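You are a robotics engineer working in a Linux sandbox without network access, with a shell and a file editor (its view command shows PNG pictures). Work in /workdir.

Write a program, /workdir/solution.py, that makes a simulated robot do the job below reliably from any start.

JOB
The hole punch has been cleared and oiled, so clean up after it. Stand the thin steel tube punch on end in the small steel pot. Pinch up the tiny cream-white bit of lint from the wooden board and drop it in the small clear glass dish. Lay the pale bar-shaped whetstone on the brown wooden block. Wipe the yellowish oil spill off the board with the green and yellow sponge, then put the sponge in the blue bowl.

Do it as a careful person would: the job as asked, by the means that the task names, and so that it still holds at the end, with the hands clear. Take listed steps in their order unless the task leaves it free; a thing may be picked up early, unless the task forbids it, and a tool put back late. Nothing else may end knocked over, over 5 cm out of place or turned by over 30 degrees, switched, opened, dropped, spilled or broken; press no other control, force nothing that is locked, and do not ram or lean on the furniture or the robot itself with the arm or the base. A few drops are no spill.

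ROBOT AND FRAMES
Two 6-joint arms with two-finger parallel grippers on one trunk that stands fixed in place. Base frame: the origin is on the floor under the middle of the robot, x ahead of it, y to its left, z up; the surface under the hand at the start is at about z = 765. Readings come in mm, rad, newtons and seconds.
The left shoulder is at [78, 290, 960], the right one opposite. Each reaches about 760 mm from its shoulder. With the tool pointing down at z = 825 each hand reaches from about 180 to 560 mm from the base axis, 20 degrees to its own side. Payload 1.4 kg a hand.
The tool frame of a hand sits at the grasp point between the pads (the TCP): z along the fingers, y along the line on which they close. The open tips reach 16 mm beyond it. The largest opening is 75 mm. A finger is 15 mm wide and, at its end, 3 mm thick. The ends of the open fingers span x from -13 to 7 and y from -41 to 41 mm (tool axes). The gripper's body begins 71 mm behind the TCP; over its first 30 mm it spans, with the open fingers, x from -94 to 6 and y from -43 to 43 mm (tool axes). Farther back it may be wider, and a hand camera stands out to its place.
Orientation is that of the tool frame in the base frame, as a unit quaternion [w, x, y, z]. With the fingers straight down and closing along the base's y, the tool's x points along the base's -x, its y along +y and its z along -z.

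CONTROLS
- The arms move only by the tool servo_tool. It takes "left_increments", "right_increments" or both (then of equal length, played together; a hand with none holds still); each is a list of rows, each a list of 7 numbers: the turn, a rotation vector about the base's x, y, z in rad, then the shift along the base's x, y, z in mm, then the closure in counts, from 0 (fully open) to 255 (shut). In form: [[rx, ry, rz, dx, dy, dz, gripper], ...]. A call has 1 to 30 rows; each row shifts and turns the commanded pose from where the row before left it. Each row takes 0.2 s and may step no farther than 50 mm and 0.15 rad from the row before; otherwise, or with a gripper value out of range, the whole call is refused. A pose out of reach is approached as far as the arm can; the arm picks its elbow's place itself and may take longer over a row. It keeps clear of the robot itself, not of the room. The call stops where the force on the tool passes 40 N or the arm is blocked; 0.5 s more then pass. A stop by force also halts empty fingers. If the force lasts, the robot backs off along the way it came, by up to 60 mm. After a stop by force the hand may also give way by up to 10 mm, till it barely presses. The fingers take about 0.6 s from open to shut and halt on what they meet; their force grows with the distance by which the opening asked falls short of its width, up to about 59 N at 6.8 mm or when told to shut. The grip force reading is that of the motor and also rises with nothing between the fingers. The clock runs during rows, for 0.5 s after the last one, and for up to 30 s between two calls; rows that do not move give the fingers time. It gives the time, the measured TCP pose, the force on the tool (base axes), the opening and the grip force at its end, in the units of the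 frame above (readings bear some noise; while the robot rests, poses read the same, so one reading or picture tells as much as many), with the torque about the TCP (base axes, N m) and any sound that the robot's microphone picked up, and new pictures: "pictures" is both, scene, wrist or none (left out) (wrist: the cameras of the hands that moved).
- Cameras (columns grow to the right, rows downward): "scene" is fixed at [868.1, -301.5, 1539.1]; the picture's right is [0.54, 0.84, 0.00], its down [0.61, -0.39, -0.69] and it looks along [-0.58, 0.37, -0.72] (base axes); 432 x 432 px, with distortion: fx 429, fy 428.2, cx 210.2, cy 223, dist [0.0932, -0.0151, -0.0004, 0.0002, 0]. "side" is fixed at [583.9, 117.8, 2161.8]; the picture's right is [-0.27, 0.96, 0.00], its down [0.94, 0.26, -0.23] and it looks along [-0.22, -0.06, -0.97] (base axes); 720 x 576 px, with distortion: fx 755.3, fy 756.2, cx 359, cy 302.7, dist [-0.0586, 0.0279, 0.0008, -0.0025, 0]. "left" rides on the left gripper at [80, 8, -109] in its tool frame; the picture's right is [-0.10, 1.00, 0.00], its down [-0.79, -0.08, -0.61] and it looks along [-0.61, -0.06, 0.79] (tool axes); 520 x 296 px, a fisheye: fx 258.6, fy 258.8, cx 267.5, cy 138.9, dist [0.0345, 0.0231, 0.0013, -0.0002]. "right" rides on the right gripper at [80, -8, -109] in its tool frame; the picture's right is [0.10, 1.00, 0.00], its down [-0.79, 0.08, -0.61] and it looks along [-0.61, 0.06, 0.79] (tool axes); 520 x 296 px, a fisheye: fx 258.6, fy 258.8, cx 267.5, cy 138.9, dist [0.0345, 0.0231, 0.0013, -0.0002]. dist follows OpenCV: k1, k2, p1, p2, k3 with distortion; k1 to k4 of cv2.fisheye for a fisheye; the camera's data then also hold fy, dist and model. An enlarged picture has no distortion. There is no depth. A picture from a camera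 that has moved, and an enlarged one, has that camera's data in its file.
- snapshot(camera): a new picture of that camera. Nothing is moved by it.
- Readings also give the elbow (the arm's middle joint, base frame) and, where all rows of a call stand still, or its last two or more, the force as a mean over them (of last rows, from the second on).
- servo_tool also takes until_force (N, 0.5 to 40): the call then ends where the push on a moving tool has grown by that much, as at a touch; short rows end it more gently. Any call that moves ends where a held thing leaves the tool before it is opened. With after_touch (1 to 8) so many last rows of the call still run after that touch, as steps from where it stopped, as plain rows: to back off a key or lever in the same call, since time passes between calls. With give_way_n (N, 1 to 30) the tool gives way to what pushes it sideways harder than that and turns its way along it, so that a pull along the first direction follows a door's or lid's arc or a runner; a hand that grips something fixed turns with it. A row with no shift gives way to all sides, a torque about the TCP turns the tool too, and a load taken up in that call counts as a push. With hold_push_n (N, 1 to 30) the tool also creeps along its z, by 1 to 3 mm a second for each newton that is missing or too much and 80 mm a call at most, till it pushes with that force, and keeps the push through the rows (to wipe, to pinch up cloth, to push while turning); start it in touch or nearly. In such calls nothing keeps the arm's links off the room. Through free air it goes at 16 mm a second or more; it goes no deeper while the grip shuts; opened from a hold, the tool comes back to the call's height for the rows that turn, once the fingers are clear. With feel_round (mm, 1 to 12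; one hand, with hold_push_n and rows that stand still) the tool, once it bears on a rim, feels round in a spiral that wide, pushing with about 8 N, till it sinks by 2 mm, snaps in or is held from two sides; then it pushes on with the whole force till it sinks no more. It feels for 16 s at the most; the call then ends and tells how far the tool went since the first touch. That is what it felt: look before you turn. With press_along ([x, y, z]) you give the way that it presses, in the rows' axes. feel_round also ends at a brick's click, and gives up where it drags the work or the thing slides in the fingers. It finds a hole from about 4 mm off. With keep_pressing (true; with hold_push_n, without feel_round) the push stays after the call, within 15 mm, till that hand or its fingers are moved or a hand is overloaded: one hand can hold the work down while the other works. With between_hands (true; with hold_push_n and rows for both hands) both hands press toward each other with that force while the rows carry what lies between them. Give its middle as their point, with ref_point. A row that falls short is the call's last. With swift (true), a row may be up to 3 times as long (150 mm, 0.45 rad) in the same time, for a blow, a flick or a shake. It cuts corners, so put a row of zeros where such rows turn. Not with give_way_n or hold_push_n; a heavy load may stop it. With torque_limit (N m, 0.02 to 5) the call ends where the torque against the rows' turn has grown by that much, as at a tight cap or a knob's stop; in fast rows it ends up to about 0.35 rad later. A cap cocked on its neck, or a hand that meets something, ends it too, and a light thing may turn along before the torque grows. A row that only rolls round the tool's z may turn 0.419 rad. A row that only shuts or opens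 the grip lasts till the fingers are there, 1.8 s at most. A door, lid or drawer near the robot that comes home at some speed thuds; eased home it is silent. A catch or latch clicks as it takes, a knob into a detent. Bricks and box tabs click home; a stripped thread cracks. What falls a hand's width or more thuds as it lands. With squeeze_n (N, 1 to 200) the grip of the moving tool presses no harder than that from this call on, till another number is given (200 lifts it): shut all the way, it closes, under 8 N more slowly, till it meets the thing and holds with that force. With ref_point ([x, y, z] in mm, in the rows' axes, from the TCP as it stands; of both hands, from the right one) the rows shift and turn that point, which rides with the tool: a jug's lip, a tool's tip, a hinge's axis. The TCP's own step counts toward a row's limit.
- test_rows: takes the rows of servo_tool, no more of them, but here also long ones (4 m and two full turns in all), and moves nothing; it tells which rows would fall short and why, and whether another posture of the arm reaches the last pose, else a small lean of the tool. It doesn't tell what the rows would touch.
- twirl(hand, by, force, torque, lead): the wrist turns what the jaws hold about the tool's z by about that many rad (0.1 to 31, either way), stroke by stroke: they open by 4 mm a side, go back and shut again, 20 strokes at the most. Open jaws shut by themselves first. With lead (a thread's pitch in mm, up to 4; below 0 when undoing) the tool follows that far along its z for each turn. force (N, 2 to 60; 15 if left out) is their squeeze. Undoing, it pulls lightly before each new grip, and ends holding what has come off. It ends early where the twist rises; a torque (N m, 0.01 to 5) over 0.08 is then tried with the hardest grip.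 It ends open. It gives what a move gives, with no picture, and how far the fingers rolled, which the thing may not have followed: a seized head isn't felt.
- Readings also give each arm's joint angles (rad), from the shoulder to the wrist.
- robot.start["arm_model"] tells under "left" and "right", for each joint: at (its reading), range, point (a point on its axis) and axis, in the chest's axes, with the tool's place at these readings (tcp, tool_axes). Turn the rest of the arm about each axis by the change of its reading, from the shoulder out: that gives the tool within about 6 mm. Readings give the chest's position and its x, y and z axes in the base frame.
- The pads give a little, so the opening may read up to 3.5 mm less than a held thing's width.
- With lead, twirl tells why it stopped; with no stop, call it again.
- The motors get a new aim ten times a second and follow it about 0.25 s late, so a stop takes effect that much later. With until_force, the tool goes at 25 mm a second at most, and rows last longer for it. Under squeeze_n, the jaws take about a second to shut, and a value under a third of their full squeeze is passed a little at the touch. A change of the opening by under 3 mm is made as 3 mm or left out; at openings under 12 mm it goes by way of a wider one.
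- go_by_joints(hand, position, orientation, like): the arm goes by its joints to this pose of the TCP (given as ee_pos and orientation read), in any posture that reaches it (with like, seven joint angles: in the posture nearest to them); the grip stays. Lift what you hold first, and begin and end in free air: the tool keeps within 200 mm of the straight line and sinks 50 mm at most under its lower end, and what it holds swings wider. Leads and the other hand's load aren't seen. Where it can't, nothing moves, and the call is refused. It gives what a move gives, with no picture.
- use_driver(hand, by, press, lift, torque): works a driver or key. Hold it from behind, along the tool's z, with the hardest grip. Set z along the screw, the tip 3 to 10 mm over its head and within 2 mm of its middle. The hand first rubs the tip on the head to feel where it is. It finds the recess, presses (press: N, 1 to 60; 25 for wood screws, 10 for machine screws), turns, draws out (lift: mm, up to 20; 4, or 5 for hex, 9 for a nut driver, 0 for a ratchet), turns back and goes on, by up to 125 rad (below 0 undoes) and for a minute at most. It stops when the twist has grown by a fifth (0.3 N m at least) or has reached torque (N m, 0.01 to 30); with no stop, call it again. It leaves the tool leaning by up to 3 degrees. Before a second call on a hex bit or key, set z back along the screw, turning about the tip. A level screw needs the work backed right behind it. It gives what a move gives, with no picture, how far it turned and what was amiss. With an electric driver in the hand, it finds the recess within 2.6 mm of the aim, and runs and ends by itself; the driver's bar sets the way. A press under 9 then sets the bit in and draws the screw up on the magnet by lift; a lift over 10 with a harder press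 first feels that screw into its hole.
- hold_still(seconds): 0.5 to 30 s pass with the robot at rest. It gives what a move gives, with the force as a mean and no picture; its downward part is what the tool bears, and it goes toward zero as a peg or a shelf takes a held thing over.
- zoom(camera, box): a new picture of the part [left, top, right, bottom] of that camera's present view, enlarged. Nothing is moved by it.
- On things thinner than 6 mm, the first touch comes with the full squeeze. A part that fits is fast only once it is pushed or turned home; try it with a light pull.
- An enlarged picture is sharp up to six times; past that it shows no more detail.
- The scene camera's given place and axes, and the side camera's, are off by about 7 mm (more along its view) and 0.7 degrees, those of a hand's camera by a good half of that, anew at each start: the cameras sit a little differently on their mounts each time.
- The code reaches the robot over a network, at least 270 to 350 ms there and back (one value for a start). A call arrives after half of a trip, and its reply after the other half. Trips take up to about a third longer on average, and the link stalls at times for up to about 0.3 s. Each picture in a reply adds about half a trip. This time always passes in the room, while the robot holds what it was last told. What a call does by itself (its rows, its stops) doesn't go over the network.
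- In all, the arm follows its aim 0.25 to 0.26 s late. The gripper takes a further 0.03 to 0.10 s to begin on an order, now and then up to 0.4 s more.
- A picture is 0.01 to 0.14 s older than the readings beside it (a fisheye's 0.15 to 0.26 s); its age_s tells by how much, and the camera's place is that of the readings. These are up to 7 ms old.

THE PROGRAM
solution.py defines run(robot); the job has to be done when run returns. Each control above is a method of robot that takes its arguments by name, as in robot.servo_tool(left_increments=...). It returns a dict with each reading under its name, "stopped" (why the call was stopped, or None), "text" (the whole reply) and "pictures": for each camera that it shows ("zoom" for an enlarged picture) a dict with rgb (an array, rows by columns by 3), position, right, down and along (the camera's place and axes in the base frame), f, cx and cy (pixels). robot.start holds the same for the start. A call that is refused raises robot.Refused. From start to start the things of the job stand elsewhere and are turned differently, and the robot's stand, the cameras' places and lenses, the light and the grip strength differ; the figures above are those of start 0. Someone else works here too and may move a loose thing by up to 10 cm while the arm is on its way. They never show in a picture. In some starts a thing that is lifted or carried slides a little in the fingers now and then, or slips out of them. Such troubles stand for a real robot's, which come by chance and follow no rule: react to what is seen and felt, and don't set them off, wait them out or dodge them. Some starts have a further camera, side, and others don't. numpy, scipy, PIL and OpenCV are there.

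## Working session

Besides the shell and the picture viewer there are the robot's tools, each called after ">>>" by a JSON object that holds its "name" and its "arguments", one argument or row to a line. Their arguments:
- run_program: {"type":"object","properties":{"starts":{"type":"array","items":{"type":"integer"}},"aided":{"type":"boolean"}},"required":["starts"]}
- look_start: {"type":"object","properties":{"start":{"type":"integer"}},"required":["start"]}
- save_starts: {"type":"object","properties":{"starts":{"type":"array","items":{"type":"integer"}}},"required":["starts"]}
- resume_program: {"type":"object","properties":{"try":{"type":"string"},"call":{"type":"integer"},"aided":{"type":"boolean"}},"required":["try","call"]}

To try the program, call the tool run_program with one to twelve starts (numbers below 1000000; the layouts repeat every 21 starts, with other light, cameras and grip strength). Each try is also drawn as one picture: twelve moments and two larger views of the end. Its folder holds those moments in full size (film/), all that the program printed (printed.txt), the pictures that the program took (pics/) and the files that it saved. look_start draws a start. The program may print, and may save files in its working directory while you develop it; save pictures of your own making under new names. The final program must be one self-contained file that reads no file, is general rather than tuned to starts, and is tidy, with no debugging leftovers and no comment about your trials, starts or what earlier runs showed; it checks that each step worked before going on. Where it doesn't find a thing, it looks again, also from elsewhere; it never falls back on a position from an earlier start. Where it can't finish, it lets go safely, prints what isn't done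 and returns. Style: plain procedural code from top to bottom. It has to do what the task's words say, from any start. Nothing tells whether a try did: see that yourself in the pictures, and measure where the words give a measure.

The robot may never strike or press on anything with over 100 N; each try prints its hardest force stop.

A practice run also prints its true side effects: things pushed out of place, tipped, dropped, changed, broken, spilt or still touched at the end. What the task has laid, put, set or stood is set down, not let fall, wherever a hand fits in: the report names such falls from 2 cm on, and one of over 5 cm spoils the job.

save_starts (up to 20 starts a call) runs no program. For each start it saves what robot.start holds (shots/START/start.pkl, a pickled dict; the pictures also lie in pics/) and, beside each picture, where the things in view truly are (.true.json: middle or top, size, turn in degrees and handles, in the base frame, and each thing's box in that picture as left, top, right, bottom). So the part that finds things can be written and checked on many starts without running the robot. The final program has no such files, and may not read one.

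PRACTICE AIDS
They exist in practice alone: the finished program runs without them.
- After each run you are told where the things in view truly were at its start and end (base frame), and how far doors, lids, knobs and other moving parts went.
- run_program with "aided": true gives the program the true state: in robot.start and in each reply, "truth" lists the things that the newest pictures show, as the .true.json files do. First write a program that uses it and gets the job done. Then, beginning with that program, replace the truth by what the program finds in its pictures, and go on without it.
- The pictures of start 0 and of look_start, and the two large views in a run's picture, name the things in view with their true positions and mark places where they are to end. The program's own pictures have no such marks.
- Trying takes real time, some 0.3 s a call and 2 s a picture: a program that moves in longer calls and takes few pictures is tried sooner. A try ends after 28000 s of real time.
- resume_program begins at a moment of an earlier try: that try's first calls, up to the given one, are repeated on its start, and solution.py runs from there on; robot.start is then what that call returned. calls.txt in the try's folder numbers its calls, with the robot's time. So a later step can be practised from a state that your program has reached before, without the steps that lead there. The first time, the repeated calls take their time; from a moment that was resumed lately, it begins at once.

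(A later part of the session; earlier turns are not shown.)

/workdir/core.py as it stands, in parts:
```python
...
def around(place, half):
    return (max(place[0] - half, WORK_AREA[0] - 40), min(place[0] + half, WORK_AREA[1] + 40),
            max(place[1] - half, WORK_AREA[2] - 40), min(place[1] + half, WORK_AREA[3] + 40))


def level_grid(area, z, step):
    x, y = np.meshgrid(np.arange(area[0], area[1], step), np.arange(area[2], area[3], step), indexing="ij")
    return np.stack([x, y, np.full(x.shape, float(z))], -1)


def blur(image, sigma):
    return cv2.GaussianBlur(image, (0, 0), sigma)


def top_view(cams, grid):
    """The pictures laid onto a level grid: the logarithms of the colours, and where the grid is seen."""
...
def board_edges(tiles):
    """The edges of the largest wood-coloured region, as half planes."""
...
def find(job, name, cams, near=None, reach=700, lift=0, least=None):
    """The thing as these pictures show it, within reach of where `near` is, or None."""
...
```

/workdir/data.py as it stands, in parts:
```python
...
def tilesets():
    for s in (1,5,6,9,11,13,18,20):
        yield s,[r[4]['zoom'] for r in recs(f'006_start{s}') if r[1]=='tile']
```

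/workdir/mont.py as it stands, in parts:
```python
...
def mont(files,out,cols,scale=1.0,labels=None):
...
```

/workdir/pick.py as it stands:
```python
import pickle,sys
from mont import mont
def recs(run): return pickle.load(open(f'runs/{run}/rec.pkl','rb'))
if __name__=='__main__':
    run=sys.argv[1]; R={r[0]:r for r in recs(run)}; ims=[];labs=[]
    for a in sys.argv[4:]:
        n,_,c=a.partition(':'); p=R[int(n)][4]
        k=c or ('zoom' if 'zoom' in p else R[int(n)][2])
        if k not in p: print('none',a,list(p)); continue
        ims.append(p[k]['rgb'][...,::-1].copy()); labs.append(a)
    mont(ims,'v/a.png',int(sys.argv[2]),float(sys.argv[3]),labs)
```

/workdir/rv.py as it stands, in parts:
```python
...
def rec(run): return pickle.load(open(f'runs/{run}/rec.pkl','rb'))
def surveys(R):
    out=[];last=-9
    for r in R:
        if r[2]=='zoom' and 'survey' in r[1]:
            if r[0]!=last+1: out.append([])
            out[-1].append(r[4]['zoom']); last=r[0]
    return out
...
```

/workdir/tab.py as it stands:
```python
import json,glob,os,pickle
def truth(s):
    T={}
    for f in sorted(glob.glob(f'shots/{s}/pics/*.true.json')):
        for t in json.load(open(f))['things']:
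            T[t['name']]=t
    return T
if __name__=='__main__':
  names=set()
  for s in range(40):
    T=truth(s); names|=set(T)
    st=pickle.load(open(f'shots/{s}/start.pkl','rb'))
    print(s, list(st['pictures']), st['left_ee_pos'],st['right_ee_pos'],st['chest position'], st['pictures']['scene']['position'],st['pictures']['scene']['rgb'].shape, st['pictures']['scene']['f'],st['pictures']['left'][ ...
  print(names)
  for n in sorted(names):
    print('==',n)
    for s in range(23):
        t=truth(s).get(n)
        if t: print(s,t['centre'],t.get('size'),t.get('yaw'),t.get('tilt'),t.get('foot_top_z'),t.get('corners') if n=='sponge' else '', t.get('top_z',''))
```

```bash
cd /workdir; sed -n 620,900p core.py; cat shim.py; cat rv.py; cat lg.sh; cat mont.py
```

```text
    anchor = np.r_[thing.top[:2], BOARD]
    if thing.name == "punch":
        anchor += 3 * UP - 17 * unit(heading)
    anchor = (anchor - place) @ axes
    return SimpleNamespace(name=thing.name, points=(body_of(thing) - place) @ axes - [0, anchor[1], 0],
                           anchor=anchor * [1, 0, 1], pitch=np.degrees(np.arctan2(axes[:, 2] @ unit(heading), -axes[2, 2])),
                           taken=(place, axes))


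def release_pose(job, arm, load):
    """The best pose in which to let go of the load at its goal, and its cost."""
    how = HANDLING[load.name]
    goal = job.things[how.goal]
    pitches = {"punch": (55, 48), "lint": (10, 20, 30, 40, 50), "stone": (load.pitch,),
               "sponge": (load.pitch, load.pitch + 10, load.pitch + 20, load.pitch - 10)}[load.name]
    offsets = {"punch": (4,), "stone": (0, -7, -14, -21)}.get(load.name, (0,))
    ahead = bearing(arm, goal.top)
    poses, costs = [], []
    for swing, pitch, offset in itertools.product(range(-45, 46, 9), pitches, offsets):
        axes = facing(ahead + swing, pitch)
        poses.append((np.r_[goal.top[:2], BOARD + how.rest] + offset * unit(ahead) - axes @ load.anchor, axes))
        askew = abs(unit(ahead + swing) @ unit(goal.yaw + 90)) if load.name == "stone" else 0
        costs.append(0.005 * abs(swing) + 0.05 * abs(pitch - pitches[0]) + 0.1 * abs(offset - offsets[0]) + 0.4 * askew)
    costs += strain(job, arm, poses, how.rise, tool_points(arm, how.release, load), (load.name, how.goal))
    return poses[costs.argmin()], costs.min()


def choose_grasp(job, name):
    """The arm and the grasp with which the thing is best taken and brought to its goal."""
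    thing, how = job.things[name], HANDLING[name]
    turns = range(-360, 361, 15 if name == "lint" else 180)
    options = []
    for arm in job.arms:
        grasps = [g for g in itertools.product(turns, how.pitches, how.shifts) if abs(thing.yaw + g[0]) <= 110]
        costs = strain(job, arm, [grasp_pose(thing, *g) for g in grasps], 40, tool_points(arm, how.opening, None), (name,))
        for (turn, pitch, shift), cost in zip(grasps, costs):
            cost += (0.025 if name == "stone" else 0.08) * abs(pitch - how.pitches[0]) + 0.1 * abs(shift - how.shifts[0])
            options.append((cost + 0.005 * abs(thing.yaw + turn - bearing(arm, thing.top)), arm, (turn, pitch, shift)))
    best = (25, None, None)
    for cost, arm, grasp in sorted(options, key=lambda option: option[0])[:60]:
        if cost < best[0]:
            cost += release_pose(job, arm, as_load(thing, *grasp_pose(thing, *grasp)))[1]
            best = min(best, (cost, arm, grasp), key=lambda option: option[0])
    if best[1] is None:
        raise Setback(f"the {name} or the {how.goal} is out of reach")
    return best[1:]


# ---------------------------------------------------------------- the steps

def pick_up(job, name):
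    """Take the thing and lift it off the board; returns the arm that holds it."""
    how = HANDLING[name]
    for _ in range(4):
        arm, grasp = choose_grasp(job, name)
        park(job, next(other for other in job.arms if other is not arm))
        place, axes = grasp_pose(job.things[name], *grasp)
        travel(job, arm, place + 90 * UP, axes)
        if not has_moved(job, arm, name):
            place, axes = grasp_pose(job.things[name], *grasp)
            settle(job, arm, place + 38 * UP, axes, tolerance=5)
            if not has_moved(job, arm, name):
                break
    else:
        raise Setback(f"the {name} does not stay in its place")
    place, axes = grasp_pose(job.things[name], *grasp)
    arm.opening = how.opening
    settle(job, arm, place + (15 if how.press else 30) * UP, axes, 12, 2)
    if how.press:
        move(job, arm, place - how.press * UP, axes, 7)
    else:
        settle(job, arm, place, axes, 10, 4)
        if pose(job, arm)[0][2] > place[2] + 9:
            raise Setback(f"the fingers do not go down beside the {name}")
    grip(job, arm, 0, squeeze_n=how.squeeze)
    if not how.widths[0] <= job.now[arm.side + "_width"] <= how.widths[1]:
        raise Setback(f"the {name} is not between the fingers")
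    place, axes = pose(job, arm)
    arm.load = as_load(job.things[name], place, axes)
    move(job, arm, place + (28 + how.press) * UP, axes, 12, how.weight)
    return arm


def let_go(job, arm, opening):
    """Open the fingers and draw them back."""
    arm.load = None
    grip(job, arm, opening)
    place, axes = pose(job, arm)
    move(job, arm, place - 45 * axes[:, 2] + 20 * UP, axes, 15, 0)
    arm.opening = 75


def put_down(job, arm):
    """Bring the load over its goal, lower it and let go."""
    name, how = arm.load.name, HANDLING[arm.load.name]
    for _ in range(4):
        (place, axes), cost = release_pose(job, arm, arm.load)
        if cost > 25:
            raise Setback(f"the {how.goal} is out of reach")
        travel(job, arm, place + (how.rise + 8) * UP, axes)
        if not has_moved(job, arm, how.goal):
            break
    else:
        raise Setback(f"the {how.goal} does not stay in its place")
    settle(job, arm, place + how.rise * UP, axes, 12, 4)
    settle(job, arm, place + how.rise / 2 * UP, axes, 10, 4)
    move(job, arm, place, axes, 8)
    if pose(job, arm)[0][2] > place[2] + 5:
        move(job, arm, place, axes, 8)
    if how.weight:
        move(job, arm, *pose(job, arm), 8, 0)
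        if abs(pose(job, arm)[0][2] - place[2]) > 15:
            move(job, arm, place + how.rise * UP, axes, 12, how.weight)
            raise Setback(f"the {name} does not come to rest on the {how.goal}")
    let_go(job, arm, how.release)
    job.things[name].top = np.r_[job.things[how.goal].top[:2], BOARD + how.rest + SHAPES[name][0]]


def oil_spots(job, cams):
    """The spots on and near the spill that still have the colour of oil, and the share of it that is in view."""
    spill = job.things["oil"].top
    grid = level_grid(around(spill, 130), BOARD, 2)
    view, seen = top_view(without_others(job, cams, ["bowl"]), grid)
    distance = np.linalg.norm(grid - spill, axis=-1)
    if not seen.any():
        return np.zeros((0, 3)), 0
    oily = blur(tint("oil", against_board(view, seen, off_board(job, grid) < 0, 100)), 1) > 0.45
    oily = cv2.morphologyEx(oily.astype(np.uint8), cv2.MORPH_OPEN, np.ones((3, 3))) > 0
    return grid[oily & (distance < 58)], seen[distance < 42].mean()


def wipe(job, arm):
    """Rub the sponge over the spill, there and back, until the scene camera shows no more oil."""
    centre = job.things["oil"].top
    eye = job.robot.start["pictures"]["scene"]["position"]
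    away = (centre - eye) * [1, 1, 0] / np.linalg.norm((centre - eye)[:2])
    points = tool_points(arm, job.now[arm.side + "_width"], arm.load)
    for _ in range(5):
        ways = []
        for swing, side in itertools.product(range(-60, 61, 15), (1, -1)):
            heading = bearing(arm, centre) + swing
            axes = facing(heading, arm.load.pitch)
            spots = np.array([centre + u * unit(heading) + side * v * unit(heading + 90)
                              for u, v in ((-13, 68), (-13, -55), (13, -55), (13, 55))])
            poses = [(spot - axes @ arm.load.anchor, axes) for spot in spots]
            cost = strain(job, arm, poses, 30, points, ("sponge",)).max() + 0.1 * (off_board(job, spots) + 50).clip(0).max()
            ways.append((cost + 0.004 * abs(swing), [place for place, _ in poses], axes))
        _, places, axes = min(ways, key=lambda way: way[0])
        travel(job, arm, places[0] + 25 * UP, axes)
        settle(job, arm, places[0] + 8 * UP, axes, 10, 4)
        move(job, arm, places[0] - 5 * UP, axes, 6)
        steps = [np.r_[0, 0, 0, (b - a) / n] for a, b, n in zip(places, places[1:], (12, 3, 11)) for _ in range(n)]
        servo(job, arm, steps, hold_push_n=5, press_along=[0, 0, -1])
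        move(job, arm, pose(job, arm)[0] + 30 * UP, axes, 12)
        for height in (90, 140):
            travel(job, arm, job.things["oil"].top + 25 * away + height * UP - axes @ arm.load.anchor, axes)
            left, in_view = oil_spots(job, scene_pictures(job, around(job.things["oil"].top, 110), 480))
            if in_view > 0.95:
                break
        if len(left) < 8 and in_view > 0.7:
            job.done.add("oil")
            return
        centre = left.mean(0) if len(left) else centre


def recover(job):
    """After a setback: put back what a hand still holds, and get the fingers open and off the board."""
    for arm in job.arms:
        try:
            if arm.load:
                place, axes = arm.load.taken
                travel(job, arm, place + 30 * UP, axes)
                settle(job, arm, place + 3 * UP, axes, 8, 4)
                move(job, arm, *pose(job, arm), 8, 0)
        except Setback as trouble:
            print("While putting back:", trouble)
        try:
            if arm.opening < 75 or pose(job, arm)[0][2] < BOARD + 80:
                let_go(job, arm, min(75, job.now[arm.side + "_width"] + 22))
        except Setback as trouble:
            print("While drawing back:", trouble)


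def rod_in_pot(job):
    """Whether a thin bright line crosses the dark mouth of the pot."""
    pot = job.things["pot"].top
    grid = level_grid(around(pot, 35), pot[2], 1)
    light = top_view(job.tiles, grid)[0].mean(2)
    ridge = cv2.morphologyEx(light, cv2.MORPH_TOPHAT, cv2.getStructuringElement(cv2.MORPH_ELLIPSE, (13, 13)))
    return ((ridge > 0.25) & (np.linalg.norm(grid - pot, axis=-1) < 18)).sum() > 25


def is_in_place(job, name):
    """Whether the map shows the thing in or on its goal; if so, both are noted as done."""
    goal = job.things.get(HANDLING[name].goal)
    if goal is None:
        return False
    if name == "punch":
        thing = rod_in_pot(job) and SimpleNamespace(name="pot", top=goal.top + 35 * UP, yaw=0)
    else:
        reach, lift, least = {"lint": (22, 8, 0.3), "stone": (45, 22, 0.4), "sponge": (40, 19, 0.3)}[name]
        thing = find(job, name, job.tiles, goal, reach, lift, least)
        if thing and name == "stone" and outside("block", goal.yaw, *(thing.top - goal.top)[:2]) > -9:
            thing = None
    if thing:
        job.things[name] = thing
        job.done |= {name, HANDLING[name].goal}
    return bool(thing)


def run(robot):
    job = SimpleNamespace(robot=robot, now=robot.start, things={}, done=set(), tiles=[], edges=None,
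                          arms=[make_arm(robot.start, side) for side in ("left", "right")])
    survey(job)
    job.now, parked = robot.start, job.now
    for arm in job.arms:
        hand_picture(job, arm, robot.start["pictures"][arm.side])
    job.now = parked
    for name, how in HANDLING.items():
        for _ in range(5):
            try:
                find_all(job)
                to_wipe = name == "sponge" and "oil" not in job.done
                for needed in [how.goal, name] + ["oil"] * to_wipe:
                    if needed not in job.things:
                        search(job, needed)
                arm = pick_up(job, name)
                if to_wipe:
                    wipe(job, arm)
                put_down(job, arm)
            except Setback as trouble:
                print(f"Setback with the {name}: {trouble}")
                recover(job)
            survey(job)
            if is_in_place(job, name):
                break
    undone = [f"the {name} is not at the {how.goal}" for name, how in HANDLING.items() if name not in job.done]
    undone += ["the oil is not wiped up"] * ("oil" not in job.done)
    print("Not done: " + "; ".join(undone) if undone else "All done.")


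# ---- development shim
import pickle as _pk, sys as _sys, time as _time, traceback as _tb
_LOG = open('log.txt', 'w'); _REC = []; _N = [0]; _T = {}; _J = []
np.set_printoptions(suppress=True, linewidth=250, precision=1)
_NAMES = {'fine hole punch': 'punch', 'tool pot': 'pot', 'bit of lint': 'lint', 'glass dish': 'dish', 'whetstone': 'stone', 'burnishing block': 'block', 'sponge': 'sponge', 'water bowl': 'bowl'}
def _log(*a): print(*a, file=_LOG, flush=True)
def _stack():
    f = _sys._getframe(2); n = []
    while f and f.f_code.co_name != 'run':
        if not f.f_code.co_name.startswith(('_', '<')) and f.f_code.co_name not in ('servo', 'move'): n.append(f.f_code.co_name)
        f = f.f_back
    return '/'.join(n[::-1])
class _Robot:
    def __init__(s, r): s.r = r; s.start = r.start; s.Refused = r.Refused
    def __getattr__(s, name):
        def _call(**k):
            r = getattr(s.r, name)(**k); _N[0] += 1; where = _stack()
            _REC.append((_N[0], where, name, {a: b for a, b in r.items() if a != 'pictures'}, r.get('pictures'), k))
            if name == 'servo_tool':
                h = 'left' if 'left_increments' in k else 'right'; rows = np.array(k[h + '_increments'])
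                R = Rotation.from_quat(np.roll(r[h + '_orientation'], -1)).as_matrix()
                e = Rotation.from_matrix(R @ np.diag([-1., 1, -1])).as_euler('ZYX', degrees=True) * [1, -1, 1]
                x = [l[:110] for l in r['text'].split('\n') if not l.startswith(('left_', 'right_', 'chest', 't:', 'left joints', 'right joints', 'stops so'))]
                _log(_N[0], where, h[0], f"t{r['t']}", len(rows), 'd', rows[:, 3:6].sum(0).round(), 'p', np.round(r[h + '_ee_pos']), e.round(), 'el', round(r[h + '_joint angles'][3], 2), 'F', np.round(r[h + '_contact_force']), 'w', r[h + '_width'], x or '')
            for t in r.get('truth') or []:
                n = _NAMES.get(t['name'])
                if n and (n not in _T or np.linalg.norm(np.array(t['centre']) - _T[n]) > 1.5):
                    _T[n] = np.array(t['centre']); _log('   TRUE', _N[0], n, t['centre'], 'yaw', t.get('yaw'), 'tilt', t.get('tilt'), t.get('foot_top_z'))
            return r
        return _call
def _wrap(name, show):
    f = globals()[name]
    def _g(*a, **k):
        r = f(*a, **k); t = show(a, r)
        if t: _log('  ', name, t)
        return r
    globals()[name] = _g
_wrap('register', lambda a, r: 'FAIL' if r is None else f'{r[:3]} {np.degrees(r[3:])}')
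_wrap('find', lambda a, r: f'{a[1]} {"w" if a[2] and a[2][0].get("model") == "fisheye" else "s"} ' + (f'{r.top} {r.yaw:.0f} s{r.score:.2f}' if r else 'none'))
_wrap('choose_grasp', lambda a, r: f'{r[0].side} {r[1]}')
_wrap('oil_spots', lambda a, r: f'{len(r[0])} {r[1]:.2f}')
_wrap('is_in_place', lambda a, r: f'{a[1]} {r} cpu {_time.process_time():.0f}')
_wrap('recover', lambda a, r: 'done')
_mv = move
def move(job, arm, place, axes, *a, **k):
    if not _J: _J.append(job)
    try: _mv(job, arm, place, axes, *a, **k)
    finally:
        p, R = pose(job, arm); _LOG.seek(_LOG.tell() - 1); _log(' | to', place.round(), 'err', (p - place).round(), round(np.degrees(np.linalg.norm(turn_between(axes, R))), 1))
move.__name__ = '_move'
_run = run
def run(robot):
    _REC.append((0, 'start', 'start', {a: b for a, b in robot.start.items() if a != 'pictures'}, robot.start['pictures'], {}))
    try: _run(_Robot(robot))
    except Exception: _log(_tb.format_exc()); raise
    finally: _pk.dump(_REC, open('rec.pkl', 'wb'))
import pickle,numpy as np
from core import *
from mont import mont
def rec(run): return pickle.load(open(f'runs/{run}/rec.pkl','rb'))
def surveys(R):
    out=[];last=-9
    for r in R:
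        if r[2]=='zoom' and 'survey' in r[1]:
            if r[0]!=last+1: out.append([])
            out[-1].append(r[4]['zoom']); last=r[0]
    return out
def crop(T,p,z,h,n=200):
    v,_=top_view(T,level_grid((p[0]-h,p[0]+h,p[1]-h,p[1]+h),z,2*h/n)); return (np.exp(v)-10).clip(0,255).astype(np.uint8)[:n,:n,::-1].copy()
def pics(R,ns): 
    D={r[0]:r for r in R}; return [list(D[n][4].values())[0]['rgb'][...,::-1].copy() for n in ns]
# lg.sh RUN from to [width]
awk -v a=$2 -v b=$3 '/^[0-9]/{n=$1} n>=a&&n<=b' runs/$1/log.txt | sed -E 's/ +/ /g; s/\[ /[/g; s/\.([] ])/\1/g; s/pick_up/pu/; s/put_down/pd/; s/ el [0-9.]+//' | cut -c1-${4:-170}
import cv2,numpy as np,sys
def mont(files,out,cols,scale=1.0,labels=None):
    ims=[cv2.imread(f) if isinstance(f,str) else f for f in files]
    ims=[cv2.resize(i,None,fx=scale,fy=scale,interpolation=cv2.INTER_CUBIC if scale>1 else cv2.INTER_AREA) for i in ims]
    h=max(i.shape[0] for i in ims); w=max(i.shape[1] for i in ims)
    rows=(len(ims)+cols-1)//cols
    M=np.zeros((rows*h,cols*w,3),np.uint8)
    for k,i in enumerate(ims):
        r,c=divmod(k,cols); M[r*h:r*h+i.shape[0],c*w:c*w+i.shape[1]]=i
        lab=labels[k] if labels else (files[k].split('/')[-1] if isinstance(files[k],str) else str(k))
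        cv2.putText(M,str(lab),(c*w+3,r*h+14),0,0.5,(0,255,255),1)
    cv2.imwrite(out,M)
if __name__=='__main__':
    mont(sys.argv[4:],sys.argv[1],int(sys.argv[2]),float(sys.argv[3]))
```

View /workdir/v/a.png

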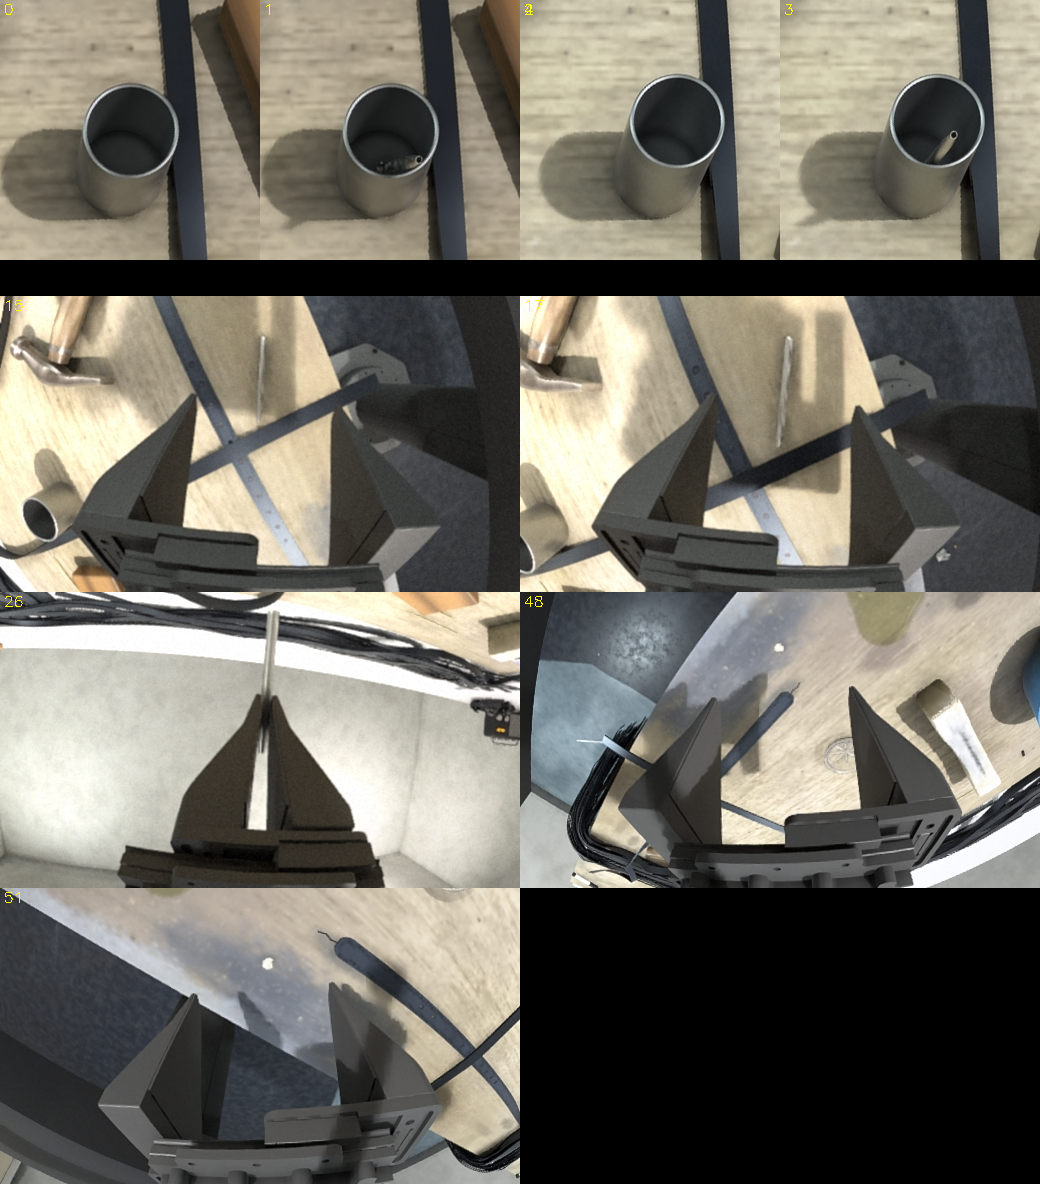

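```bash
cd /workdir; bash lg.sh 007_start4 12 36 200; echo; bash lg.sh 007_start0 20 36 200 | grep -v "find"; cat data.py
```

```text
14 pu/travel r t27.0 15 d [162 303 -87] p [371 -210 875] [60 -23 -4] F [-6 -4 -0] w 74.9 | to [376 -208 870] err [3 -1 0] 1.7
 register [-2.2 7.3 5.4] [-0 -0.1 -0.4]
 find punch w [361.5 -233.5 768 ] 63 s0.41
16 pu/settle r t30.8 3 d [-4 -12 -58] p [369 -219 819] [61 -25 -4] F [-2 -0 2] w 74.9 | to [372 -213 818] err [1 2 2] 0.8
 register [1.2 3.8 -0.4] [-0.8 -0.3 -0 ]
 find punch w [366.2 -226.2 768 ] 62 s0.40
18 pu/settle r t34.4 3 d [4 1 -24] p [371 -220 796] [61 -25 -3] F [1 0 1] w 30.6 | to [377 -206 795] err [-1 -2 2] 1.1
19 pu/settle r t35.4 1 d [1 2 -1] p [374 -218 792] [60 -24 -3] F [-5 -2 2] w 30.6 | to [377 -206 795] err [1 1 -2] 0.2
20 pu/settle r t36.5 1 d [-1 -1 2] p [373 -218 792] [60 -24 -3] F [1 1 -1] w 30.6 | to [377 -206 795] err [0 1 -2] 0.2
21 pu r t38.1 4 d [0 -1 -25] p [373 -218 776] [59 -24 -3] F [-2 -1 4] w 30.2 | to [377 -206 768] err [1 -0 8] 0.5
22 pu/grip r t39.7 3 d [0 0 0] p [375 -220 776] [59 -24 -4] F [1 1 4] w 5.4 
 TRUE 22 punch [373.0, -243.0, 768.0] yaw 62.0 tilt 30 [764.0, 772.0]
23 pu r t41.4 4 d [-1 -0 40] p [369 -221 800] [60 -25 -3] F [3 1 -2] w 5.4 
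 TRUE 23 punch [365.0, -244.0, 791.0] yaw 62.0 tilt 31 [787.0, 796.0] | to [380 -208 816] err [-6 -1 -15] 1.4
24 pd/travel/settle r t42.6 2 d [-1 -0 40] p [369 -221 841] [60 -25 -3] F [2 1 -3] w 5.4 
 TRUE 24 punch [365.0, -245.0, 832.0] yaw 62.0 tilt 31 [827.0, 837.0] | to [374 -209 841] err [1 -0 0] 0.1
25 pd/travel r t46.7 16 d [256 6 90] p [624 -214 943] [10 61 -0] F [-6 -1 1] w 5.4 
 TRUE 25 punch [639.0, -213.0, 905.0] yaw 14.0 tilt 83 [865.0, 944.0] | to [632 -197 907] err [-0 2 12] 1.0
 register [-8 -2.5 -0.6] [-0.3 -0.2 0.4]
 find pot s [631 -197 815] -192 s0.83
28 pd/settle r t49.6 2 d [9 0 -19] p [631 -213 918] [9 59 1] F [-8 -1 2] w 5.4 
 TRUE 28 punch [645.0, -213.0, 879.0] yaw 9.0 tilt 82 [840.0, 918.0] | to [632 -197 899] err [-2 0 -6] 0.7
29 pd/settle r t50.6 1 d [2 -0 6] p [634 -214 923] [9 60 0] F [-3 0 -0] w 5.4 
 TRUE 29 punch [649.0, -213.0, 884.0] yaw 10.0 tilt 83 [844.0, 923.0] | to [632 -197 899] err [1 -0 -1] 0.3
30 pd/settle r t52.2 4 d [-0 1 -30] p [637 -214 900] [9 60 1] F [1 -1 3] w 5.4 
 TRUE 30 punch [652.0, -213.0, 862.0] yaw 11.0 tilt 83 [823.0, 901.0] | to [632 -197 868] err [3 -1 7] 0.8
31 pd/settle r t53.4 1 d [-3 1 -8] p [633 -213 891] [9 60 1] F [-4 -1 -1] w 5.4 
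 TRUE 31 punch [648.0, -213.0, 852.0] yaw 10.0 tilt 83 [813.0, 891.0] | to [632 -197 868] err [-1 1 -2] 0.3
32 pd r t55.0 4 d [2 -1 -30] p [635 -214 861] [9 59 1] F [-4 -1 3] w 5.4 
 TRUE 32 punch [650.0, -213.0, 823.0] yaw 10.0 tilt 82 [784.0, 862.0] | to [632 -197 837] err [1 -1 0] 0.3
33 pd/let_go/grip r t56.6 3 d [0 0 0] p [635 -212 861] [9 59 1] F [-1 -0 1] w 17.6 
 TRUE 33 punch [653.0, -213.0, 807.0] yaw 9.0 tilt 78 [769.0, 846.0]
34 pd/let_go r t58.3 4 d [-37 -7 45] p [601 -218 897] [9 59 1] F [5 0 -2] w 17.6 | to [597 -202 883] err [2 0 -10] 0.4
35 survey/park/travel r t61.9 13 d [-396 -324 73] p [199 -544 974] [-56 20 -0] F [-3 5 -3] w 74.9 | to [209 -513 960] err [-4 -1 5] 0.4
 is_in_place punch True cpu 18
 find bowl s [600 288 821] -192 s0.72
 find bowl s [600 288 821] -96 s0.72
 find sponge s [405.5 277.5 797 ] 52 s0.77
 find sponge s [406.5 276.5 797 ] 52 s0.77
 find block s [663 -51 787] 75 s0.83
 find block s [663 -51 787] 75 s0.83
 find stone s [600 134 810] 2 s0.71
 find stone s [600 134 810] 2 s0.71
 find dish s [500.8 23.2 782 ] -192 s0.54
 find dish s [500 22.5 782 ] -96 s0.55
 find oil s [397.5 153.5 765 ] -192 s0.82
 find oil s [400.5 154.5 765 ] -96 s0.83
 find lint s [362.8 61.5 768 ] -192 s0.59
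 find lint s [362.8 61.5 768 ] -96 s0.59
 choose_grasp left (150, 0, 0)

22 pd/settle r t44.7 2 d [4 -5 -17] p [508 -216 908] [17 56 -4] F [-1 -1 0] w 5.5 
 TRUE 22 punch [518.0, -215.0, 884.0] yaw 13.0 tilt 83 [845.0, 923.0] | to [512 -201 902] err [1 -2 1] 0.5
23 pd/settle r t46.4 4 d [-0 2 -32] p [509 -214 876] [17 56 -4] F [-1 -0 1] w 5.5 
 TRUE 23 punch [519.0, -214.0, 853.0] yaw 12.0 tilt 83 [813.0, 892.0] | to [512 -201 871] err [1 -1 0] 0.5
24 pd r t48.0 4 d [-1 1 -31] p [508 -212 846] [17 56 -4] F [3 -1 2] w 5.5 
 TRUE 24 punch [519.0, -211.0, 822.0] yaw 13.0 tilt 83 [783.0, 861.0] | to [512 -201 840] err [0 1 1] 0.2
25 pd/let_go/grip r t49.8 3 d [0 0 0] p [508 -211 845] [17 55 -5] F [-1 -1 2] w 17.5 
 TRUE 25 punch [526.0, -207.0, 806.0] yaw 18.0 tilt 69 [768.0, 843.0]
26 pd/let_go r t51.4 4 d [-36 -8 46] p [475 -218 886] [18 55 -5] F [4 1 -2] w 17.5 | to [476 -207 886] err [4 0 -4] 0.1
27 survey/park/travel r t54.6 11 d [-275 -306 76] p [197 -522 962] [-52 16 -1] F [-2 3 -3] w 75.0 | to [209 -513 960] err [-3 2 -1] 0.6
 is_in_place punch False cpu 16
 recover done
 is_in_place punch False cpu 32
 recover done
 is_in_place punch False cpu 46
 recover done
 is_in_place punch False cpu 67
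 recover done
 is_in_place punch False cpu 82
Traceback (most recent call last):
 File "solution.py", line 914, in run
 try: _run(_Robot(robot))
 ~~~~^^^^^^^^^^^^^^^
 File "solution.py", line 846, in run
 arm = pu(job, name)
 File "solution.py", line 674, in pu
 arm, grasp = choose_grasp(job, name)
 ~~~~~~~~~~~~^^^^^^^^^^^
 File "solution.py", line 894, in _g
 r = f(*a, **k); t = show(a, r)
 File "solution.py", line 654, in choose_grasp
 costs = strain(job, arm, [grasp_pose(thing, *g) for g in grasps], 40, tool_points(arm, how.opening, None), (name,))
 File "solution.py", line 604, in strain
 places, axes = (np.array(part) for part in zip(*poses))
 ^^^^^^^^^^^^
ValueError: not enough values to unpack (expected 2, got 0)

from pick import recs
from tab import truth
import numpy as np,glob
NAMES=dict(punch='fine hole punch',pot='tool pot',lint='bit of lint',dish='glass dish',stone='whetstone',block='burnishing block',sponge='sponge',bowl='water bowl')
def true(s):
    T=truth(s); sh=np.array(T['glass dish']['centre'])-[400,13,774]
    o={k:(np.array(T[n]['centre'],float),T[n].get('yaw',0)) for k,n in NAMES.items() if n in T}
    o['lint']=(np.array([260,50,767.])+sh,0); o['punch']=(np.array([268,-240,768.])+sh,64); o['oil']=(np.array([295,155,765.])+sh,0)
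    return o
def tilesets():
    for s in (1,5,6,9,11,13,18,20):
        yield s,[r[4]['zoom'] for r in recs(f'006_start{s}') if r[1]=='tile']
```

```bash
cd /workdir; grep -h "TRUE" runs/007_start4/log.txt | head -12; grep -h "find" runs/007_start4/log.txt | head -9; echo; grep -h "TRUE" runs/007_start0/log.txt | head -12;  grep -h "find" runs/007_start0/log.txt | head -9; cat > d9.py <<'E'
from rv import *
from data import *
import core
def detail(T,pot):
    grid=level_grid(around(pot,35),pot[2],1)
    light=top_view(T,grid)[0].mean(2)
    r=np.linalg.norm(grid-pot,axis=-1)
    d=abs(blur(light,0.7)-cv2.medianBlur((light*45).round().astype(np.uint8),11)/45)
    return [round(float(np.sort(d[r<R])[-12]),2) for R in (15,17,19,20)]
sets=[(f'{s}',T) for s,T in tilesets()]
for run in ('007_start0','007_start4'):
    S=surveys(rec(run)); sets+=[(run+'a',S[0]),(run+'b',S[1])]
for n,T in sets:
    job=SimpleNamespace(edges=board_edges(T),things={})
    p=find(job,'pot',T); print(n,p.top,round(p.score,2),detail(T,p.top))
E
python3 d9.py
```

```text
   TRUE 1 punch [368.0, -240.0, 768.0] yaw 64.0 tilt 30 [764.0, 772.0]
   TRUE 1 pot [636.0, -212.0, 790.0] yaw -137.0 tilt 0 [765.0, 815.0]
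   TRUE 1 dish [500.0, 13.0, 774.0] yaw -90.0 tilt 0 [765.0, 782.0]
   TRUE 1 stone [599.0, 130.0, 788.0] yaw 0.0 tilt 0 [765.0, 810.0]
   TRUE 1 block [666.0, -61.0, 776.0] yaw -104.0 tilt 0 [765.0, 787.0]
   TRUE 1 sponge [403.0, 272.0, 781.0] yaw None tilt None None
   TRUE 1 bowl [601.0, 286.0, 793.0] yaw -26.0 tilt 0 [765.0, 821.0] | to [209. 513. 960.] err [-2. -2.  1.] 0.7
   TRUE 6 lint [360.0, 50.0, 767.0] yaw -90.0 tilt 6 [764.0, 769.0]
   TRUE 22 punch [373.0, -243.0, 768.0] yaw 62.0 tilt 30 [764.0, 772.0]
   TRUE 23 punch [365.0, -244.0, 791.0] yaw 62.0 tilt 31 [787.0, 796.0] | to [ 380. -208.  816.] err [ -6.  -1. -15.] 1.4
   TRUE 24 punch [365.0, -245.0, 832.0] yaw 62.0 tilt 31 [827.0, 837.0] | to [ 374. -209.  841.] err [ 1. -0.  0.] 0.1
   TRUE 25 punch [639.0, -213.0, 905.0] yaw 14.0 tilt 83 [865.0, 944.0] | to [ 632. -197.  907.] err [-0.  2. 12.] 1.0
   find bowl s [600. 288. 821.] -96 s0.72
   find sponge s [406.5 276.5 797. ] 52 s0.78
   find block s [661. -51. 787.] 75 s0.80
   find pot s [ 631. -197.  815.] -96 s0.84
   find stone s [600. 134. 810.] 2 s0.71
   find dish s [500.   22.5 782. ] -96 s0.56
   find oil s [400.5 154.5 765. ] -96 s0.84
   find punch s [ 365.5 -228.2  768. ] 63 s0.65
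   find lint s [362.8  61.5 768. ] -96 s0.60

   TRUE 1 punch [268.0, -240.0, 768.0] yaw 64.0 tilt 30 [764.0, 772.0]
   TRUE 1 pot [512.0, -213.0, 790.0] yaw -179.0 tilt 0 [765.0, 815.0]
   TRUE 1 dish [400.0, 13.0, 774.0] yaw -90.0 tilt 0 [765.0, 782.0]
   TRUE 1 stone [499.0, 130.0, 788.0] yaw 0.0 tilt 0 [765.0, 810.0]
   TRUE 1 block [466.0, -103.0, 776.0] yaw 20.0 tilt 0 [765.0, 787.0]
   TRUE 1 sponge [289.0, 298.0, 781.0] yaw None tilt None None
   TRUE 1 bowl [460.0, 305.0, 793.0] yaw -153.0 tilt 0 [765.0, 821.0] | to [209. 513. 960.] err [-2. -3. -1.] 0.6
   TRUE 5 lint [260.0, 50.0, 767.0] yaw -90.0 tilt 6 [764.0, 769.0]
   TRUE 16 punch [272.0, -242.0, 768.0] yaw 65.0 tilt 30 [764.0, 773.0]
   TRUE 17 punch [268.0, -243.0, 791.0] yaw 64.0 tilt 30 [786.0, 796.0] | to [ 287. -213.  818.] err [ -3.  -1. -17.] 0.9
   TRUE 18 punch [268.0, -242.0, 832.0] yaw 64.0 tilt 30 [828.0, 837.0] | to [ 283. -214.  842.] err [1. 1. 1.] 0.1
   TRUE 19 punch [514.0, -204.0, 901.0] yaw 11.0 tilt 84 [862.0, 940.0] | to [ 512. -201.  910.] err [-1.  2.  6.] 0.8
   find bowl s [454. 314. 821.] -96 s0.77
   find sponge s [286.5 306.5 797. ] 27 s0.74
   find block s [467. -91. 787.] 22 s0.87
   find pot s [ 513. -201.  815.] -96 s0.80
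   find stone s [498. 138. 810.] 2 s0.68
   find dish s [401.2  22.5 782. ] -96 s0.52
   find oil s [296.5 156.5 765. ] -96 s0.89
   find punch s [ 270.5 -235.8  768. ] 64 s0.53
   find lint s [261.5  59.  768. ] -96 s0.79
1 [ 555. -127.  815.] 0.81 [0.03, 0.04, 0.14, 0.2]
5 [ 435. -191.  815.] 1.01 [0.05, 0.05, 0.11, 0.12]
6 [ 407. -117.  815.] 0.89 [0.17, 0.17, 0.18, 0.19]
9 [ 611. -229.  815.] 0.86 [0.03, 0.07, 0.14, 0.27]
11 [ 641. -175.  815.] 0.82 [0.12, 0.12, 0.12, 0.13]
13 [ 629. -187.  815.] 1.05 [0.08, 0.08, 0.08, 0.09]
18 [ 519. -215.  815.] 0.85 [0.16, 0.17, 0.18, 0.19]
20 [ 559. -147.  815.] 0.8 [0.21, 0.21, 0.25, 0.27]
007_start0a [ 513. -201.  815.] 0.81 [0.22, 0.23, 0.24, 0.25]
007_start0b [ 513. -201.  815.] 0.78 [0.23, 0.25, 0.27, 0.27]
007_start4a [ 631. -197.  815.] 0.84 [0.13, 0.13, 0.15, 0.15]
007_start4b [ 631. -197.  815.] 0.82 [0.53, 0.59, 0.67, 0.67]
```

```bash
cd /workdir; cat > d9.py <<'E'
from rv import *
from data import *
import core
def mouth(T,pot):
    grid=level_grid(around(pot,25),pot[2],1)
    light=blur(top_view(T,grid)[0].mean(2),0.7)[np.linalg.norm(grid-pot,axis=-1)<19]
    return light-np.median(light)
for run in ('007_start0','007_start4'):
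    S=surveys(rec(run))
    job=SimpleNamespace(edges=board_edges(S[0]),things={})
    P=[find(job,'pot',T).top for T in S]
    print(P)
    for i in range(len(S)):
        for d in ([0,0,0],[2,0,0],[0,2,0]):
            x=abs(mouth(S[i],P[0]+d)-mouth(S[0],P[0])); print(run,i,d,[(x>t).sum() for t in (0.08,0.12,0.2,0.3)])
    x=abs(mouth(S[1],P[0])-mouth(S[2],P[0])); print([(x>t).sum() for t in (0.08,0.12,0.2,0.3)])
E
python3 d9.py 2>&1 | sed 's/np.int64//g' | head -50
```

```text
[array([ 513., -201.,  815.]), array([ 513., -201.,  815.])]
007_start0 0 [0, 0, 0] [(0), (0), (0), (0)]
007_start0 0 [2, 0, 0] [(339), (196), (44), (0)]
007_start0 0 [0, 2, 0] [(183), (62), (4), (0)]
007_start0 1 [0, 0, 0] [(115), (58), (14), (2)]
007_start0 1 [2, 0, 0] [(420), (245), (75), (14)]
007_start0 1 [0, 2, 0] [(340), (153), (37), (6)]
Traceback (most recent call last):
  File "/workdir/d9.py", line 16, in <module>
    x=abs(mouth(S[1],P[0])-mouth(S[2],P[0])); print([(x>t).sum() for t in (0.08,0.12,0.2,0.3)])
                                 ~^^^
IndexError: list index out of range
```

```bash
cd /workdir; cat > d9.py <<'E'
from rv import *
from data import *
import core
def mouth(T,pot):
    grid=level_grid(around(pot,30),pot[2],0.5)
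    return blur(top_view(T,grid)[0].mean(2),0.6),np.linalg.norm(grid-pot,axis=-1)
def specks(T,pot):
    l,r=mouth(T,pot)
    k=cv2.getStructuringElement(cv2.MORPH_ELLIPSE,(17,17))
    a=cv2.morphologyEx(l,cv2.MORPH_TOPHAT,k); b=cv2.morphologyEx(l,cv2.MORPH_BLACKHAT,k)
    k=cv2.getStructuringElement(cv2.MORPH_ELLIPSE,(7,7))
    c=np.maximum(cv2.morphologyEx(l,cv2.MORPH_TOPHAT,k),cv2.morphologyEx(l,cv2.MORPH_BLACKHAT,k))
    return [[round(float(np.sort(x[r<R])[-20]),2) for R in (16,18,20)] for x in (a,b,c)],l
sets=[(f'{s}',T) for s,T in tilesets()]
for run in ('007_start0','007_start4'):
    S=surveys(rec(run)); sets+=[(run+'a',S[0]),(run+'b',S[1][:len(S[0])])]
ims=[]
for n,T in sets:
    job=SimpleNamespace(edges=board_edges(T),things={})
    p=find(job,'pot',T); s,l=specks(T,p.top); print(n,s); ims.append(cv2.cvtColor(((l-3)*100).clip(0,255).astype(np.uint8),cv2.COLOR_GRAY2BGR))
mont(ims,'v/a.png',6,1.5)
E
python3 d9.py 2>&1 | sed 's/np.int64//g' | head -50
```

```text
1 [[0.07, 0.07, 0.07], [0.09, 0.17, 0.27], [0.05, 0.05, 0.09]]
5 [[0.09, 0.09, 0.09], [0.09, 0.19, 0.26], [0.07, 0.09, 0.13]]
6 [[0.07, 0.09, 0.1], [0.32, 0.33, 0.35], [0.13, 0.14, 0.15]]
9 [[0.06, 0.07, 0.67], [0.08, 0.2, 0.25], [0.04, 0.15, 0.66]]
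11 [[0.08, 0.09, 0.1], [0.23, 0.23, 0.24], [0.09, 0.09, 0.09]]
13 [[0.1, 0.1, 0.1], [0.17, 0.17, 0.18], [0.08, 0.08, 0.09]]
18 [[0.04, 0.04, 0.05], [0.29, 0.31, 0.34], [0.11, 0.12, 0.13]]
20 [[0.15, 0.19, 0.2], [0.41, 0.44, 0.47], [0.2, 0.21, 0.22]]
007_start0a [[0.04, 0.05, 0.06], [0.39, 0.4, 0.41], [0.19, 0.19, 0.19]]
007_start0b [[0.12, 0.34, 0.57], [0.41, 0.43, 0.63], [0.2, 0.26, 0.57]]
007_start4a [[0.07, 0.07, 0.07], [0.24, 0.26, 0.27], [0.1, 0.1, 0.11]]
007_start4b [[1.19, 1.19, 1.19], [0.7, 0.8, 1.07], [0.92, 0.92, 0.92]]
```

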